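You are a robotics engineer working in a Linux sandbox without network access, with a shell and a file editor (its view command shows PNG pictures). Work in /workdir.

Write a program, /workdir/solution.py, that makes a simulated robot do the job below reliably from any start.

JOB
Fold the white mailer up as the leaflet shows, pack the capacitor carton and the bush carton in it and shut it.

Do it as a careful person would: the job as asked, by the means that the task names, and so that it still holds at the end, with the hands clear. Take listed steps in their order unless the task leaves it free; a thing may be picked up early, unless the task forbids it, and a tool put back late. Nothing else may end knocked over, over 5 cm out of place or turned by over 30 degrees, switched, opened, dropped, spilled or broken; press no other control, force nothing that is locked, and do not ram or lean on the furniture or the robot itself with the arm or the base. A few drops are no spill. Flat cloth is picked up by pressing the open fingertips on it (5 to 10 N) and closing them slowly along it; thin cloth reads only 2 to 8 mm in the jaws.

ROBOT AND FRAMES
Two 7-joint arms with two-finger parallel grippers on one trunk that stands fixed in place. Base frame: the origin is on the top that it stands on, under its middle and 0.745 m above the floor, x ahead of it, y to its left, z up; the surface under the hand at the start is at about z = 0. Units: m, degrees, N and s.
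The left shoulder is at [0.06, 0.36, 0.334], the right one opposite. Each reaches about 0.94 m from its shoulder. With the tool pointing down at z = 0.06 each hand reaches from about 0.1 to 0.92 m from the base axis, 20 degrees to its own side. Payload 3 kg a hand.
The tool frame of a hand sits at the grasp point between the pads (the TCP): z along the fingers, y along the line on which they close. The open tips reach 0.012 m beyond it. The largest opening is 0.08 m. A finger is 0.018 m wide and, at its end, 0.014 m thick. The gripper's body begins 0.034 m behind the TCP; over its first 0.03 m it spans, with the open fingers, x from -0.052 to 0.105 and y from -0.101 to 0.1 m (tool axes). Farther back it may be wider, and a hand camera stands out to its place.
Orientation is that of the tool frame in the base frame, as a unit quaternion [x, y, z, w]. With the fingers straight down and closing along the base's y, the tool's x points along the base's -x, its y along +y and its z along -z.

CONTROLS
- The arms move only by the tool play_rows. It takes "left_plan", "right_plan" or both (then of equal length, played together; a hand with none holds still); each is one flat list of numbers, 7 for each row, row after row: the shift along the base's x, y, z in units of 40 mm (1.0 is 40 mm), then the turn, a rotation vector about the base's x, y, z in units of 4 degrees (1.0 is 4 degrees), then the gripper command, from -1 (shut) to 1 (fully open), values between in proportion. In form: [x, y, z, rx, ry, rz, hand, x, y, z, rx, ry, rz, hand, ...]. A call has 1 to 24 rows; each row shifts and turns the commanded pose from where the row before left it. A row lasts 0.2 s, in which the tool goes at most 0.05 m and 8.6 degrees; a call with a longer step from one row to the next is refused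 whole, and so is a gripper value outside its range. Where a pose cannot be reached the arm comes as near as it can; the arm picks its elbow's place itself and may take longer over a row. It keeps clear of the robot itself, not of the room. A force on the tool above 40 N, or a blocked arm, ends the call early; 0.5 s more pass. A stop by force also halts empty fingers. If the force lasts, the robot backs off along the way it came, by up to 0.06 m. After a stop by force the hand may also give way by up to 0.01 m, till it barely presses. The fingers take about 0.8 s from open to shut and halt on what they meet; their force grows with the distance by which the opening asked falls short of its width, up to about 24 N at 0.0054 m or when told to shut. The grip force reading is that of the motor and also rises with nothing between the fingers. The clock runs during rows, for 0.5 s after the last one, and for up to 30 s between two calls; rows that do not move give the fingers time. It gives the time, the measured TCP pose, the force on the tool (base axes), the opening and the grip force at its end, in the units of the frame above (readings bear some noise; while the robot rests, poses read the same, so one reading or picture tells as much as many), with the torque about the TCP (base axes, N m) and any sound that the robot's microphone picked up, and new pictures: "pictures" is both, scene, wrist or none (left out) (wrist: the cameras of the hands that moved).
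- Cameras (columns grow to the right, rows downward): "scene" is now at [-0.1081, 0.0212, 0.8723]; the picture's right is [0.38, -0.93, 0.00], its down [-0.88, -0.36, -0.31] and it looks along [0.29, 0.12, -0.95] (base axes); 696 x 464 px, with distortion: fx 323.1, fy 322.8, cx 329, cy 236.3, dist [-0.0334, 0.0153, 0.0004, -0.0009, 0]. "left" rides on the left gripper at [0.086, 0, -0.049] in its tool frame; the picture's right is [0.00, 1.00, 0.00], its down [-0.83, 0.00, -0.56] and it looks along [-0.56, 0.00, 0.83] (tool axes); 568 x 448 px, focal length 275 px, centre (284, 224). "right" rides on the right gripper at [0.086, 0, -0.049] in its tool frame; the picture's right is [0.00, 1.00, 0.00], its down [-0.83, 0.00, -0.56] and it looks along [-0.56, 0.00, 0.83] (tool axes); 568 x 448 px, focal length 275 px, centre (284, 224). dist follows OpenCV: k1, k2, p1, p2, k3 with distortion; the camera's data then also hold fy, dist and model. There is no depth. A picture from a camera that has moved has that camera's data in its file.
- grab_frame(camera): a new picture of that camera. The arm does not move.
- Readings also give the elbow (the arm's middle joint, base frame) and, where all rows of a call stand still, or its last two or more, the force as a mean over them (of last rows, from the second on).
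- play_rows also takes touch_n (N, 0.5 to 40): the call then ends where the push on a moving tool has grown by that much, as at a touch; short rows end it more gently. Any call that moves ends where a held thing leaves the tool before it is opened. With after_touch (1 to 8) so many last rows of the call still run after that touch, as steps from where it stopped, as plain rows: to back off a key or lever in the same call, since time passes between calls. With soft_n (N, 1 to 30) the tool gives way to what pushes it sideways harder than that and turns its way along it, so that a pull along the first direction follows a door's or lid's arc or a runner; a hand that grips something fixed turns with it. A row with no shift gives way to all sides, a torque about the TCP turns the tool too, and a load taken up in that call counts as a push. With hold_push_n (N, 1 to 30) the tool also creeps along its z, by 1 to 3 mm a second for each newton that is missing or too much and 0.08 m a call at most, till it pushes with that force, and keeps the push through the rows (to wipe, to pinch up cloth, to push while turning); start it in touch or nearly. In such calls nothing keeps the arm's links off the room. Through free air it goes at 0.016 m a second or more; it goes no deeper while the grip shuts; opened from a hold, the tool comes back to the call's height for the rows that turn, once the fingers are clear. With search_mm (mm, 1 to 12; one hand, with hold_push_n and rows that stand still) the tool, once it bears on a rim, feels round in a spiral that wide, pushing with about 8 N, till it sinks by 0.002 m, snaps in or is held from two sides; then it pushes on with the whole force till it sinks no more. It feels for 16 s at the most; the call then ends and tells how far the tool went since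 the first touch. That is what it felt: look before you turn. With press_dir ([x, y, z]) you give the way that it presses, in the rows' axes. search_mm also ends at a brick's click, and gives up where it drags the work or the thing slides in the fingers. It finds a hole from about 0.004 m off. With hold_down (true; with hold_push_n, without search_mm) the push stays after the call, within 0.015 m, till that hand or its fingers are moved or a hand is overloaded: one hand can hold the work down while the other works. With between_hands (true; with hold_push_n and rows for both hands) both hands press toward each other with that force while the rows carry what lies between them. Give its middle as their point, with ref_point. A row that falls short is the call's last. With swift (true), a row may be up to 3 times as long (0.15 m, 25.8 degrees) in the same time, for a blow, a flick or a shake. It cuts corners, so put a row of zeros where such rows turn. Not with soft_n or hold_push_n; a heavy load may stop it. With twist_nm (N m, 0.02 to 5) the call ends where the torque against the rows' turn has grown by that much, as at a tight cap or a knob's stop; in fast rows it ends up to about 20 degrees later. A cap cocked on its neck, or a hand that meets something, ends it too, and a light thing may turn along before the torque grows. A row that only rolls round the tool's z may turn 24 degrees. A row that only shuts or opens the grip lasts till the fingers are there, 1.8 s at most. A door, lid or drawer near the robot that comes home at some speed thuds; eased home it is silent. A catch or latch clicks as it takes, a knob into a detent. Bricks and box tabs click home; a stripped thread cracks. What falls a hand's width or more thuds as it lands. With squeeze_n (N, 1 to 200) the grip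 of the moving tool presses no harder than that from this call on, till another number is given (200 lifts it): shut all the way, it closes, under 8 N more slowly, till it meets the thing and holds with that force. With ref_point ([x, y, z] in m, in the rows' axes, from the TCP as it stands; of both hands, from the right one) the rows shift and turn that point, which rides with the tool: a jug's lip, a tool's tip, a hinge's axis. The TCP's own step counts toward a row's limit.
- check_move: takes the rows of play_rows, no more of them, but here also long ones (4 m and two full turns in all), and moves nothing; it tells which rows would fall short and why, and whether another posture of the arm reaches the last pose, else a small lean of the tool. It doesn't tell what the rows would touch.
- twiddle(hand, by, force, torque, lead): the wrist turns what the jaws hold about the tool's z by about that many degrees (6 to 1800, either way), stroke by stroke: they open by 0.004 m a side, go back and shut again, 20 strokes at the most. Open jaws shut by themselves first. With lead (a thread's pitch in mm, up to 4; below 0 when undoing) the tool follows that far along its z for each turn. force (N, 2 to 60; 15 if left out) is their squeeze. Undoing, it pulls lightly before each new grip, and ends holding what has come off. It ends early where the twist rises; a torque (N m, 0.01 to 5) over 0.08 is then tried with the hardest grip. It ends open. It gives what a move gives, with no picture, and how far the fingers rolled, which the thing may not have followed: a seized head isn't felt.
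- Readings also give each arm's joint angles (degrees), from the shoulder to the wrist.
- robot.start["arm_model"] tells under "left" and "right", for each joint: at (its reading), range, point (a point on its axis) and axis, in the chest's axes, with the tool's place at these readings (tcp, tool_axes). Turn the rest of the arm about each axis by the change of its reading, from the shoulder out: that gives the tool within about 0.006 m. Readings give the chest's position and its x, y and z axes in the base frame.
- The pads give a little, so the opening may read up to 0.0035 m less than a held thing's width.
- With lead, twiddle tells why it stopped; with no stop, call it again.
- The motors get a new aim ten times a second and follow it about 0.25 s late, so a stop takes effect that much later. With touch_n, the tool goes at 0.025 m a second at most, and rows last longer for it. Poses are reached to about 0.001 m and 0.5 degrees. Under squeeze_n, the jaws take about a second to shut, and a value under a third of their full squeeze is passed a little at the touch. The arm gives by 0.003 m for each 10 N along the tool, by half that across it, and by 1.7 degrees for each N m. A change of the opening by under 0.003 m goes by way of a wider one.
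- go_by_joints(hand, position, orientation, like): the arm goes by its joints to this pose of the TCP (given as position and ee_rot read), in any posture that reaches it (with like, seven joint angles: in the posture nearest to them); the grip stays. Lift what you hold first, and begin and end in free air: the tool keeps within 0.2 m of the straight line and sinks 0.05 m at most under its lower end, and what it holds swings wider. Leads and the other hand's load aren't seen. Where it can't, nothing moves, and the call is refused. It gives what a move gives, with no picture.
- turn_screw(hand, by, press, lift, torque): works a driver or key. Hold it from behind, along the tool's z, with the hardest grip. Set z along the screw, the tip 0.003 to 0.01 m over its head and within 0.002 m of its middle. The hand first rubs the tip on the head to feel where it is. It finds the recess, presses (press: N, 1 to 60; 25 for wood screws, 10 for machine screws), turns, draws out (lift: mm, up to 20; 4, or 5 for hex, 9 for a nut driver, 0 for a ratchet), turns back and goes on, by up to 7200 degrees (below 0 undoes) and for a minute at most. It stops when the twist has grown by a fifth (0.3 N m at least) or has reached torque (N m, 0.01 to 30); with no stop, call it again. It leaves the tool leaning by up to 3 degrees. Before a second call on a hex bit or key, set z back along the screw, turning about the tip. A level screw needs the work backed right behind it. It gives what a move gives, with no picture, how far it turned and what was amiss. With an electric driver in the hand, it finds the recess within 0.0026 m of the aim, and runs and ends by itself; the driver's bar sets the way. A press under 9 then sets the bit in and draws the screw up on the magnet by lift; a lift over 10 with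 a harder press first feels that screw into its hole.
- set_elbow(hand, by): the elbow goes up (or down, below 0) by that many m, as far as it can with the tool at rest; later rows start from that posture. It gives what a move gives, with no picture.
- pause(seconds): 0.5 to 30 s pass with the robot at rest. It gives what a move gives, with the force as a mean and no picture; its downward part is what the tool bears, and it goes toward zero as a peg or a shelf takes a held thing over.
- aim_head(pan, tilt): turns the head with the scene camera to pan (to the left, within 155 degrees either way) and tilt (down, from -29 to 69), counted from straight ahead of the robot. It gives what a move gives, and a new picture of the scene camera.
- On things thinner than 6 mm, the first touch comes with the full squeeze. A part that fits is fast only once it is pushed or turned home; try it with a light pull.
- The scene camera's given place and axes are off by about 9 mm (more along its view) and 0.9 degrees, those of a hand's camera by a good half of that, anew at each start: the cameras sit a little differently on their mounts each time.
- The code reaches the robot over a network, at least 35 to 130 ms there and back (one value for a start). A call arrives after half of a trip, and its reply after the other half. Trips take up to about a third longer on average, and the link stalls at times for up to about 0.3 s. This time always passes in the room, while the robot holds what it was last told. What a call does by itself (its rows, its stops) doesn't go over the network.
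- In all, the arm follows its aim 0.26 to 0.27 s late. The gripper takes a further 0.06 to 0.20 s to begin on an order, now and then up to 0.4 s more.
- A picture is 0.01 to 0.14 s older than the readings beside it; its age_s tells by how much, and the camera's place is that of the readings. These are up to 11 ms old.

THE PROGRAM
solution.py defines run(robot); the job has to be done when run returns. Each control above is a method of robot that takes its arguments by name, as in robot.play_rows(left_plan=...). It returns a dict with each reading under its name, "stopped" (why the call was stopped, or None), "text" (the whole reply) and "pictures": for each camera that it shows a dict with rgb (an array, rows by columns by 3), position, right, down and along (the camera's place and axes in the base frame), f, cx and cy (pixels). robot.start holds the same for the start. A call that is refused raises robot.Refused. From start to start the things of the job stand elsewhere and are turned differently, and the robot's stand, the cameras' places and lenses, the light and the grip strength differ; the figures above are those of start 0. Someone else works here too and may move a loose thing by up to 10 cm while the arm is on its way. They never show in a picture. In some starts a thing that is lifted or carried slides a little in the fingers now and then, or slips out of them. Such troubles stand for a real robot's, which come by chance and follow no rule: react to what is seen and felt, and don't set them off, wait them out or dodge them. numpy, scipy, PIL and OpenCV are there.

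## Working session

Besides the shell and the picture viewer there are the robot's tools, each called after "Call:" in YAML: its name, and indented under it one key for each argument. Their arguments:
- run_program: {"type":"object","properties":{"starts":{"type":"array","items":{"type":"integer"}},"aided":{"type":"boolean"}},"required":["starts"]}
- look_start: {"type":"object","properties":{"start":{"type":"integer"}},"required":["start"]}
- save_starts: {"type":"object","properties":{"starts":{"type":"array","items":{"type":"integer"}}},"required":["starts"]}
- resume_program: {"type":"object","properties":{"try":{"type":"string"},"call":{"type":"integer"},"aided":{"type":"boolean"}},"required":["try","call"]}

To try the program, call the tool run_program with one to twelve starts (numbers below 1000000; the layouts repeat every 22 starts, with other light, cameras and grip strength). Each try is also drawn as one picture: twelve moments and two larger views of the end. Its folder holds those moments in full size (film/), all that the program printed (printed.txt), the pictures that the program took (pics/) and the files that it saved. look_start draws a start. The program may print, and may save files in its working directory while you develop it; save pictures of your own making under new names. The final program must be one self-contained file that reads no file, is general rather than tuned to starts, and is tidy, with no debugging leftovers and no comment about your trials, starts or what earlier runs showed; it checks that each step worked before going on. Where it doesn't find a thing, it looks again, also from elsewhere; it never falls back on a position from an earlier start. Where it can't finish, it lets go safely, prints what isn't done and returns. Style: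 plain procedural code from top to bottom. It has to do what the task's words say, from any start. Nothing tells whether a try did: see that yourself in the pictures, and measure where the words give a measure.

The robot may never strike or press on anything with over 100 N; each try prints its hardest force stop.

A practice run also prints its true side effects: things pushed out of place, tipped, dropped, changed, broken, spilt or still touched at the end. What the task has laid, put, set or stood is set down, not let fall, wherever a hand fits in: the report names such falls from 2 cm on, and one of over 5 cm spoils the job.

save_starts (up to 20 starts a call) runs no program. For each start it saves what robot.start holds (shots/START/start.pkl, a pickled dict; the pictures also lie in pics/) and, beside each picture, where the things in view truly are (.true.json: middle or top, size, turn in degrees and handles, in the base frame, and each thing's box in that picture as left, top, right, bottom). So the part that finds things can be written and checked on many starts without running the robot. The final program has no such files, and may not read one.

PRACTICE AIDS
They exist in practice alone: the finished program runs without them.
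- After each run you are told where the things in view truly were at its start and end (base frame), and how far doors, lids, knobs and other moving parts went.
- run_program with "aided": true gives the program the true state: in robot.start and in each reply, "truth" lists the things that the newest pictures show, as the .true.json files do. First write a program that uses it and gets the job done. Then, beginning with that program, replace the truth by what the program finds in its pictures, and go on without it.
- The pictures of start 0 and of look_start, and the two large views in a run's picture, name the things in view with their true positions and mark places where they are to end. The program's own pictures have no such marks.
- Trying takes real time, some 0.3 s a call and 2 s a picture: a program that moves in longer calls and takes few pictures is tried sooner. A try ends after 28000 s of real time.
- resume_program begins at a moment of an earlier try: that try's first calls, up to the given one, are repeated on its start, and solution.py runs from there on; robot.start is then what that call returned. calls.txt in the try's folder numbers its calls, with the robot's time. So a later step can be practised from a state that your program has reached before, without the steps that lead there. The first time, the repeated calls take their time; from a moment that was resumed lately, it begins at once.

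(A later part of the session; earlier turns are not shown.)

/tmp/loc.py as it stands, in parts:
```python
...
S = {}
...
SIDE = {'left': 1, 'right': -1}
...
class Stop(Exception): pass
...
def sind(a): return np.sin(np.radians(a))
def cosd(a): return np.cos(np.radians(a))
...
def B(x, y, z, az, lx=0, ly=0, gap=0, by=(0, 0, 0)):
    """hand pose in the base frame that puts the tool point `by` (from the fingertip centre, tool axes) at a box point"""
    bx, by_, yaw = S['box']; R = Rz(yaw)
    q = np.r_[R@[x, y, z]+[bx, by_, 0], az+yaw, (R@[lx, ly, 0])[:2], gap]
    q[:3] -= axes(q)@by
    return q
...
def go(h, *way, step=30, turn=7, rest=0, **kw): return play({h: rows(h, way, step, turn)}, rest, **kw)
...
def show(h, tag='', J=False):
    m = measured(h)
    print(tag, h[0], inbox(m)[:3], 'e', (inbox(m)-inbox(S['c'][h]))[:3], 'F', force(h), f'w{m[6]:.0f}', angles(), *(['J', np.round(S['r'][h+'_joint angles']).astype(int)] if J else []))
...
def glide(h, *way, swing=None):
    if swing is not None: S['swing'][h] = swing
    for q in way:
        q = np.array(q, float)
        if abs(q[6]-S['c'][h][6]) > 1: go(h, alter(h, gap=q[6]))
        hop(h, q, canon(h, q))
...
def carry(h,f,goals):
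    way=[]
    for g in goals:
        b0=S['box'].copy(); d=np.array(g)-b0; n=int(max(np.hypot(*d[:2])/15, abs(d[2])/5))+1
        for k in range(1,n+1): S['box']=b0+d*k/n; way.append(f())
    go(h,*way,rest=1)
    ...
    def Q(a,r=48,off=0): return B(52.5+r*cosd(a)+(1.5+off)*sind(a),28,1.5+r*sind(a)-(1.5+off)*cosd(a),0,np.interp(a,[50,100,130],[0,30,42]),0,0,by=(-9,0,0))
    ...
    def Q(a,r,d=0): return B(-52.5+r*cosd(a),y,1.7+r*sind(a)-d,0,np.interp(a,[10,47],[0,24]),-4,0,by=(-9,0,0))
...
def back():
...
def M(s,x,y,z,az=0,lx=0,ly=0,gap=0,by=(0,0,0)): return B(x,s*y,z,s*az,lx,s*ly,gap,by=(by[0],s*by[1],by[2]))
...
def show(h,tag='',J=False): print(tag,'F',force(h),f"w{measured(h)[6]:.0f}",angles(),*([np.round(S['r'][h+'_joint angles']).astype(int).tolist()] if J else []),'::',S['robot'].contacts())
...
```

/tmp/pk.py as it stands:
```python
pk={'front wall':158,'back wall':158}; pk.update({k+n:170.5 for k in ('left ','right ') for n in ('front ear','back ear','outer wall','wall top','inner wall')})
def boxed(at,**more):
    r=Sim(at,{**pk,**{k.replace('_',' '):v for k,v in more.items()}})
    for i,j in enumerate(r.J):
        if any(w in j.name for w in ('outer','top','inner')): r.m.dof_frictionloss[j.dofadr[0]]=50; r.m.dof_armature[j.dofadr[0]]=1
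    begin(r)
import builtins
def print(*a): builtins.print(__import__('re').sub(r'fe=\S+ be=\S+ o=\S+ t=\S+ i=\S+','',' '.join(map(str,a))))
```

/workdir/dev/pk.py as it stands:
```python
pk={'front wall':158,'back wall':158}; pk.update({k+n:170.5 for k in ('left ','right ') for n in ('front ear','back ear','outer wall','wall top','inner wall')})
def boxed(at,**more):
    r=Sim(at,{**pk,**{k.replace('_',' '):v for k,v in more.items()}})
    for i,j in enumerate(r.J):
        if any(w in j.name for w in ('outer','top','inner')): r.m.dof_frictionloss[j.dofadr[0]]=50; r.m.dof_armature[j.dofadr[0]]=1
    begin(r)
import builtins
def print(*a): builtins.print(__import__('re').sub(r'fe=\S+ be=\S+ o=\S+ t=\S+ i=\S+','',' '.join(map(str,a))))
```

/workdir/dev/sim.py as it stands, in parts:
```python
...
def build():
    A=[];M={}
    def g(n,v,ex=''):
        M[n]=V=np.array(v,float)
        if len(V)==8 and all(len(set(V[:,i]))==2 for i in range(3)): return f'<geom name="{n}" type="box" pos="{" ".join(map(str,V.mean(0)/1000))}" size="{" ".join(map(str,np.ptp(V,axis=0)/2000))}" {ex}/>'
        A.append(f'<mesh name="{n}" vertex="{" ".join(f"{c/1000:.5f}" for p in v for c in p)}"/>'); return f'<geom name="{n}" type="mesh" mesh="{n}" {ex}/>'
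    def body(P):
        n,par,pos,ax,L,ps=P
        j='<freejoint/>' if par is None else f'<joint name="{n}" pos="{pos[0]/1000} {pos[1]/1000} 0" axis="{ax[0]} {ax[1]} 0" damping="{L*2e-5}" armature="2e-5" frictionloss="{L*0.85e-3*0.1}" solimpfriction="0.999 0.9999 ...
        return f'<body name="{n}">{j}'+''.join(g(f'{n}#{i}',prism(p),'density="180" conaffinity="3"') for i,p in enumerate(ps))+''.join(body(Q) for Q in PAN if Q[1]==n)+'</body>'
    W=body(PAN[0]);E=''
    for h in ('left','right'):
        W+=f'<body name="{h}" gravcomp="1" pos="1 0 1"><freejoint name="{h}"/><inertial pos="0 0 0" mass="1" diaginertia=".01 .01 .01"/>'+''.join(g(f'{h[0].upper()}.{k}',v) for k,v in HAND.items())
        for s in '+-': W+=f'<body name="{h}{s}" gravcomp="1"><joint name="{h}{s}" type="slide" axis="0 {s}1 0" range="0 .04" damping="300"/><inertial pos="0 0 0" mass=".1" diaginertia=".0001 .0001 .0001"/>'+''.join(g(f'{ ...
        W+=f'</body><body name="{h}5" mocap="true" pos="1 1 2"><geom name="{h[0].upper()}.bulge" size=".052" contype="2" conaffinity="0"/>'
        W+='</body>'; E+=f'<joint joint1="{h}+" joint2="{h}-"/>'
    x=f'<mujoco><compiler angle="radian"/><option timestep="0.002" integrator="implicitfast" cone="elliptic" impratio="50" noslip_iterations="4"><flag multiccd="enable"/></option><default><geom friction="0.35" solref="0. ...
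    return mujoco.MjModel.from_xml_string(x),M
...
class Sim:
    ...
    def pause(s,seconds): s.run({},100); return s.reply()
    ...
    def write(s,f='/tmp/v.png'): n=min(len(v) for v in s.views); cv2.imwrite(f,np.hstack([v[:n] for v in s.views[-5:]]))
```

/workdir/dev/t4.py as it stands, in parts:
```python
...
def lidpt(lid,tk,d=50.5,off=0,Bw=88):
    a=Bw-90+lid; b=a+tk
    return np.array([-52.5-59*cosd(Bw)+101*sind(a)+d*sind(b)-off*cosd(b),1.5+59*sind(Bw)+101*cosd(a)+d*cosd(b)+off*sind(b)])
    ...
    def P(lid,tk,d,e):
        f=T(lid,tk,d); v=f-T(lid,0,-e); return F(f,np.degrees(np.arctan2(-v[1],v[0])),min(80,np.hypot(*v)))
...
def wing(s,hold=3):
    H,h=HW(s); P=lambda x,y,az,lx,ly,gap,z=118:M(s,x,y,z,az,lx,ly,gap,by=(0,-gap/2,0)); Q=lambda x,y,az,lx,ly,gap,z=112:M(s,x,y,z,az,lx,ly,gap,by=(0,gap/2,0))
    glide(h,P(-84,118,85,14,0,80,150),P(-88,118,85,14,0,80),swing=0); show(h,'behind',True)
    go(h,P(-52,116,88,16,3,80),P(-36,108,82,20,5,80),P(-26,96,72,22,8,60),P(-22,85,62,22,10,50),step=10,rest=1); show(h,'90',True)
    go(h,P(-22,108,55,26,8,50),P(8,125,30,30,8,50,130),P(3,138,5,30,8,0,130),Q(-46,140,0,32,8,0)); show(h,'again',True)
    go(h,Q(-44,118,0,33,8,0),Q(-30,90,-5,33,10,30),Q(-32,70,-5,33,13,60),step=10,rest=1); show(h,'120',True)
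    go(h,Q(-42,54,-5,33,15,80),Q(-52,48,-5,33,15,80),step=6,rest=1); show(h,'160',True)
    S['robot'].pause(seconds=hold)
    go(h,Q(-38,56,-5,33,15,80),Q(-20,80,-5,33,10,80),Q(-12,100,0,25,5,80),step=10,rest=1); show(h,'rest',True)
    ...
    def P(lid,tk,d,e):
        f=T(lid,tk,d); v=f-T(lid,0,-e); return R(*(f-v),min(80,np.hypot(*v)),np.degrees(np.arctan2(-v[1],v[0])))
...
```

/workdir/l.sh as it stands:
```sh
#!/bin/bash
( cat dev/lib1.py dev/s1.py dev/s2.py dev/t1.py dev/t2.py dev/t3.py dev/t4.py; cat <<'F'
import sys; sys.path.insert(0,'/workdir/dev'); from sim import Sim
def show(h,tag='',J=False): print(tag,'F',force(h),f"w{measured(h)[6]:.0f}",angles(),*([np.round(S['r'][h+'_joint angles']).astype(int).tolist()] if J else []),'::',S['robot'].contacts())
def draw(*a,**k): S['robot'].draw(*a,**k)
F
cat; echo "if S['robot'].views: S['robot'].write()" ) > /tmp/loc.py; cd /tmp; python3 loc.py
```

```bash
cd /workdir; grep -v MOVED runs/102_start0/printed.txt | head -20 | cut -c1-170; grep -n "" runs/102_start0/calls.txt | sed -n '1,3p' | cut -c1-150; awk '{print $1,$2,$3,$4}' runs/102_start0/calls.txt | grep -n -i "grab\|pause" | tail -12
```

```text
park l [-119.2  348.   330.1] e [-0.  -0.1  0.1] F [ 0.4 -0.1 -0.2] w80 F=86 @[243. -55.   2.] -50 tilt 0 J [ 16 -30  -1 146   0  63 -75]
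above r [ 19.9 -26.3 100. ] e [-0.1  0.7  0. ] F [-0.2 -0.4 -0.4] w36 F=86 B=83 @[243. -55.   2.] -50 tilt 0 J [ 98 -11 -48 169 -24  20 -56]
in r [  5.4 -26.7  17.9] e [-0.6  0.3 -0.1] F [ 0.4 -0.9 -0.7] w36 F=86 B=83 @[243. -55.   2.] -50 tilt 0 J [ 52  14   2 165 -21   1 -55]
let r [  5.4 -26.8  17.9] e [-0.6  0.2 -0.1] F [-0.1 -0.2 -0.1] w46 F=86 B=83 @[243. -55.   2.] -50 tilt 0
(array([226., -76.]), 130.0)
took l [57.4 42.5 46.6] e [0.2 0.5 0.3] F [-0.1 -0.1  0. ] w3 F=86 B=83 @[243. -56.   3.] -50 tilt 2 J [ 42  25  16 132 -12  30 -72]
behind r [ -48.6 -113.8  108.4] e [0.7 0.7 0. ] F [0.2 0.  1. ] w80 F=86 @[234.  23.   4.] 0 tilt 2 J [ 80 -12 -20 169  16  30 -49]
90 r [ -2.5 -73.3 111.2] e [-1.4 -0.5 -0.6] F [-1.5 -3.1 -0.4] w50 F=87 lid=5 w=86 @[233.  24.   6.] 0 tilt 4 J [ 83  -3 -29 158  40  36 -99]
again r [ -46.5 -139.1  111.7] e [-0.5  0.9 -0.3] F [ 1.3 -0.7 -0.5] w9 F=84 B=89 w=5 @[233.  24.   2.] 0 tilt 0 J [  84  -12  -37  167   32   44 -160]
120 r [-31.8 -96.8 105. ] e [-0.1  2.1  0.7] F [-0.1  0.   0.6] w59 F=84 w=22 @[234.  24.   2.] 0 tilt 0 J [  88   -3  -38  160   47   46 -175]
160 r [-51.7 -86.  101.9] e [0.3 0.2 1.5] F [2.3 0.6 0.5] w80 F=84 lid=-4 w=22 @[233.  24.   2.] 0 tilt 0 J [  89   -3  -36  161   54   44 -178]
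rest r [ -12.5 -139.2  109.1] e [0.2 0.7 0.5] F [-0.3  0.6 -0.5] w80 F=84 w=22 @[233.  24.   2.] 0 tilt 0 J [  81  -10  -35  165   25   40 -155]
left l [ 49.7 170.4 115. ] e [-0.3  0.4  0. ] F [0.2 0.8 0.6] w80 w=22 @[233. -27.   2.] 0 tilt 0 J [ 44 -14   1 173   0  21 -86]
took r [ 57.  -43.5  45.7] e [-0.2 -1.5 -0.6] F [0.1 0.2 0.1] w3 F=84 B=89 lid=-1 w=22 @[233. -26.   2.] 0 tilt 0 J [  3  15  41 157 -20  17 -28]
behind l [-49.  114.3 108.3] e [ 0.3 -0.2 -0.1] F [ 0.1 -0.9  0. ] w80 F=84 lid=-1 @[235. -63.   2.] 0 tilt 0 J [104  -8 -42 163  14  30 -45]
90 l [ -2.4  74.8 111.8] e [-1.3  2.   0. ] F [-3.4  4.  -0.2] w51 F=85 lid=4 w=84 @[235. -64.   4.] 0 tilt 2 J [104   2 -46 152  44  38 -99]
again l [-44.4 139.3 112.4] e [ 1.6 -0.7  0.4] F [ 0.2  0.  -0.1] w0 F=86 B=91 w=41 @[235. -63.   3.] 0 tilt 1 J [ 103   -8  -52  162   36   43 -158]
120 l [-30.1  98.2 103. ] e [ 1.6 -0.8 -1.2] F [ 0.3  3.1 -0.1] w59 F=84 w=142 @[234. -65.   2.] 2 tilt 0 J [ 105    4  -51  154   54   48 -176]
160 l [-51.6  84.4  99.7] e [ 0.4 -1.9 -0.6] F [-0.7  1.3  0.6] w80 F=84 lid=-5 w=172 @[234. -64.   2.] 1 tilt 0 J [ 106    4  -48  155   60   46 -179]
rest l [-14.3 139.4 107.8] e [-1.6 -0.4 -0.8] F [ 0.  -0.7 -0.2] w80 F=84 w=99 @[235. -63.   2.] 0 tilt 0 J [ 105   -6  -54  160   28   39 -153]
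1:1 1.0 s pause
2:2 3.6 s go_by_joints
3:3 5.6 s go_by_joints
176:176 362.4 s pause
189:189 394.6 s pause
217:217 444.3 s grab_frame
218:218 445.3 s pause
236:236 469.0 s grab_frame
254:254 500.9 s grab_frame
270:270 522.8 s grab_frame
289:289 557.9 s pause
301:301 574.0 s grab_frame
316:316 602.4 s pause
328:328 619.3 s grab_frame
339:339 638.4 s grab_frame
```

```bash
cd /workdir
python3 - <<'E'
s=open('dev/sim.py').read()
s=s.replace('<geom name="post"','<geom name="foot" type="cylinder" size=".052 .005" pos="0 0 .017"/><geom name="post"')
open('dev/sim.py','w').write(s)
s=open('dev/t4.py').read()
s=s.replace("P(3,138,5,30,8,0,130),Q(-46,140,0,32,8,0)); show(h,'again',True)","P(8,138,5,30,8,0,130),rest=3); go(h,Q(-46,140,0,32,8,0)); show(h,'again',True)")
open('dev/t4.py','w').write(s)
E
cat >> dev/t4.py <<'E'
def tuck(h='right',top=108,V=1):
    s=SIDE[h]; sh=show if V else lambda *a:0
    G=lambda a,gap=0,x=-62,z=161,d=14:M(s,x+d*sind(a),0,z+d*cosd(a),90,a,0,gap); F=lambda p,lean,dx=0,dz=0:M(s,p[0]+dx,0,p[1]+dz,90,lean,0,80,by=(0,42,-46))
    glide(h,G(0,80,-66,d=65),swing=0); go(h,G(0,80,-66),G(-3,20),step=12); go(h,G(-3),rest=3); sh(h,'grip',True)
    go(h,G(0,z=159.5),G(20,x=-66,z=159),G(42,x=-70,z=158.5),turn=4,rest=1); sh(h,'bent',True)
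    go(h,G(22,x=-66,z=160)); go(h,G(22,80,x=-66,z=162),rest=2); sh(h,'open'); go(h,F(lidpt(0,22,Bw=86),0,25,10)); sh(h,'off',True)
    go(h,F(lidpt(0,22,Bw=84),0,1,6),*[F(lidpt(0,k,Bw=84),np.interp(k,[70,110],[0,24]),1,0) for k in np.linspace(25,top,12)],step=6,rest=1); sh(h,top,True)
    go(h,F(lidpt(0,70),0,8,5),F(lidpt(0,45),0,12,55)); show(h,'rest',True)
def shut(h='right',V=1,x0=107):
    s=SIDE[h]; sh=show if V else lambda *a:0; R=lambda x,z,lean,e=-9:B(x,0,z,0,lean,0,80,by=(e,0,0))
    glide(h,R(80,200,12),R(80,90,12),swing=0); go(h,R(66,12,12)); go(h,R(55,12,12),step=4); carry(h,lambda:R(55,12,12),[(x0+8,0,0)]); S['box'][0]=x0; go(h,R(54,12,12),step=2,rest=1); sh(h,'foot',True)
    go(h,R(70,20,12),R(75,100,20),R(40,205,30),R(-30,200,30,9)); sh(h,'above',True); T=lambda lid,tk,d:lidpt(lid,tk,d,1.5,88)
    go(h,R(*T(0,60,30),30,9),R(*T(8,68,30),30,9),R(*T(25,70,30),28,9),R(*T(45,68,30),26,9),R(*T(60,64,30),30,9),R(*T(76,60,30),35,9),step=7,rest=1); sh(h,'creased',True); S['robot'].pause(seconds=10)
    go(h,R(*T(55,60,30),25,9),R(*T(35,55,30),15,9),R(48,150,10),step=10,rest=1); sh(h,'rest',True)
    for w in ((48,125),(48,108),(42,92),(41,80),(44,70),(46,63)): go(h,R(*w,10),step=4,rest=1); sh(h,w)
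    go(h,R(52,66,10),R(60,80,10),R(55,110,10),R(20,110,8),step=8); sh(h,'off'); go(h,R(22,61,8),step=4,rest=1); sh(h,'home',True); S['robot'].pause(seconds=20); go(h,R(22,100,8)); show(h,'end')
E
cat > /tmp/sh.py <<'E'
exec(open('/tmp/pk.py').read())
for mu,dx,w,tk,v in CASES:
    boxed((255,5,0),left_lid_wing=w,right_lid_wing=w)
    S['robot'].m.geom('table').friction[0]=mu; S['box'][0]+=dx; tuck(top=tk,V=v); shut(V=v,x0=107+dx/2)
E
( echo "CASES=((.4,0,178,108,1),)"; cat /tmp/sh.py ) | ./l.sh | sed 's/[a-z]*\/.walltop:...//g; s/ F \[[^]]*\]//; s/tilt 0//; s/w=9. w=9.//; s/ 5\. *1.5//' | cut -c1-170
```

```text
grip w-0 F=83 B=85 tuck=-1  @[252.3   5.    4.1] -0 tilt 3 [69, -13, 2, 158, -4, 34, -16] :: R.tip+/tuckflap:9.5 R.tip-/tuckflap:8.9
bent w-0 F=83 B=91 lid=22 tuck=-1  @[151.6   4.9  18.8] 0 tilt 20 [71, 3, -16, 141, 37, 68, -59] :: R.body/tuckflap:8.1 R.tip+/tuckflap:13.0 R.tip-/tuckflap:14.2  
open w80 F=83 B=91 lid=8  @[198.1  ] -0  :: R.body/tuckflap:9.7 R.tip+/tuckflap:14.8 R.tip-/tuckflap:13.9  
off w80 F=83 B=91 lid=8  @[198.1  ] -0  [72, -12, -2, 158, -1, 35, -19] :: 
108 w80 F=83 B=81 lid=77 tuck=4  @[191.    5.   26.5] -0 tilt 29 [74, 0, -8, 151, 31, 43, -50] :: R.body/tuckflap:4.2 !Rpost:-1
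rest w80 F=83 B=84 lid=44 tuck=1  @[198.2  ] -0  [73, -17, -4, 155, -2, 41, -20] :: R.body/tuckflap:1.3
foot w80 F=90 B=88 lid=42 tuck=1  @[106.6   2.9   1.5] -0  [48, 20, 22, 154, 18, 12, -129] :: R.body/front:2.6 R.body/-outer:0.6 R.body/+outer:0.9 back/foot:0.4 !~r:8 !Rl
above w80 F=90 B=88 lid=42 tuck=1  @[106.6   2.9   1.5] 0  [43, -20, 33, 155, 46, 61, -136] :: R.body/-outer:0.2 R.body/+outer:0.2 back/foot:0.2 !Rpost:2
creased w80 F=90 B=91 lid=85 tuck=1  @[106.9   2.9   4.9] 0 tilt 4 [33, 13, 29, 148, 36, 44, -149] :: R.tip+/tuckflap:0.3 R.tip-/tuckflap:0.3   !Rpost:-2
rest w80 F=90 B=91 lid=53 tuck=1  @[106.6   2.9   1.5] 0  [37, -11, 36, 157, 27, 38, -130] :: R.tip+/tuckflap:0.2 R.tip-/tuckflap:0.2   !Rpost:-3
(48, 125) w80 F=90 B=91 lid=62 tuck=1  @[106.6   2.9   1.5] 0  :: R.tip-/tuckflap:0.2  
(48, 108) w80 F=90 B=91 lid=69 tuck=1  @[106.5   2.9   1.5] 0  :: R.tip+/tuckflap:0.5 R.tip-/tuckflap:0.6  
(42, 92) w80 F=90 B=91 lid=75 tuck=1  @[105.8   2.9   1.5] 0  :: R.tip+/tuckflap:0.3 R.tip-/tuckflap:0.4 back/foot:0.3   !Rpost:8
(41, 80) w80 F=90 B=91 lid=81 tuck=1  @[105.8   2.9   1.5] 0  :: R.tip+/tuckflap:0.4 R.tip-/tuckflap:0.3 back/foot:0.3   !Rpost:7
(44, 70) w80 F=90 B=91 lid=86 tuck=1  @[105.9   2.9   2.9] 0 tilt 2 :: R.tip+/tuckflap:0.3 R.tip-/tuckflap:0.3 back/foot:0.2   !Rpost:9
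(46, 63) w80 F=90 B=91 lid=88 tuck=3  @[106.    2.9   4.8] 0 tilt 4 :: R.tip+/tuckflap:1.2 R.tip-/tuckflap:1.2   front/tuckflap:2.1
off w80 F=90 B=91 lid=62 tuck=1  @[105.8   2.9   1.5] 0  :: R.tip+/tuckflap:1.2 R.tip-/tuckflap:1.2   front/tuckflap:2.1 !Rpost:-20
home w80 F=90 B=91 lid=89  @[105.8   2.9   1.5] 0  [38, 9, 36, 160, 9, 15, -114] :: R.tip+/lid:2.6 R.tip+/tuckflap:0.2 R.tip-/lid:2.6 R.tip-/tuckflap:0.2 back/foot:0.5   
end w80 F=90 B=91 lid=68  @[105.8   2.9   1.9] 0  :: R.tip+/lid:2.6 R.tip-/lid:2.6 back/foot:0.2   front/tuckflap:4.2 !Rpost:-18
```

```bash
cd /workdir; ls; ls dev; wc -l dev/*.py; cat b.sh l.sh q.sh k.sh
```

```text
b.sh
dev
k.sh
l.sh
pics
q.sh
runs
shots
solution.py
start0
kin.py
layouts.py
lib0.py
lib1.py
m084.py
mont.py
pk.py
post.py
s1.py
s2.py
s3.py
sim.py
t1.py
t2.py
t3.py
t4.py
vis.py
   29 dev/kin.py
   28 dev/layouts.py
   87 dev/lib0.py
  197 dev/lib1.py
   13 dev/m084.py
   11 dev/mont.py
    8 dev/pk.py
   17 dev/post.py
   10 dev/s1.py
   51 dev/s2.py
   29 dev/s3.py
  141 dev/sim.py
   38 dev/t1.py
   19 dev/t2.py
  130 dev/t3.py
  167 dev/t4.py
   27 dev/vis.py
 1002 total
#!/bin/bash
cat dev/lib1.py dev/s1.py dev/s2.py dev/t1.py dev/t2.py dev/t3.py dev/t4.py > solution.py; cat >> solution.py
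#!/bin/bash
( cat dev/lib1.py dev/s1.py dev/s2.py dev/t1.py dev/t2.py dev/t3.py dev/t4.py; cat <<'F'
import sys; sys.path.insert(0,'/workdir/dev'); from sim import Sim
def show(h,tag='',J=False): print(tag,'F',force(h),f"w{measured(h)[6]:.0f}",angles(),*([np.round(S['r'][h+'_joint angles']).astype(int).tolist()] if J else []),'::',S['robot'].contacts())
def draw(*a,**k): S['robot'].draw(*a,**k)
F
cat; echo "if S['robot'].views: S['robot'].write()" ) > /tmp/loc.py; cd /tmp; python3 loc.py
#!/bin/bash
/workdir/l.sh | sed 's/ @.*tilt [0-9]*//; s/ F \[[^]]*\]//; s/ [a-z]*=-\?[12] / /g; s/ [a-z]*=-\?[12] / /g; s/, / /g'
#!/bin/bash
( echo "Sim.kin=True; angles=lambda:''"; cat ) | /workdir/q.sh | sed 's/:: *//; s/  */ /g' | cut -c1-130
```

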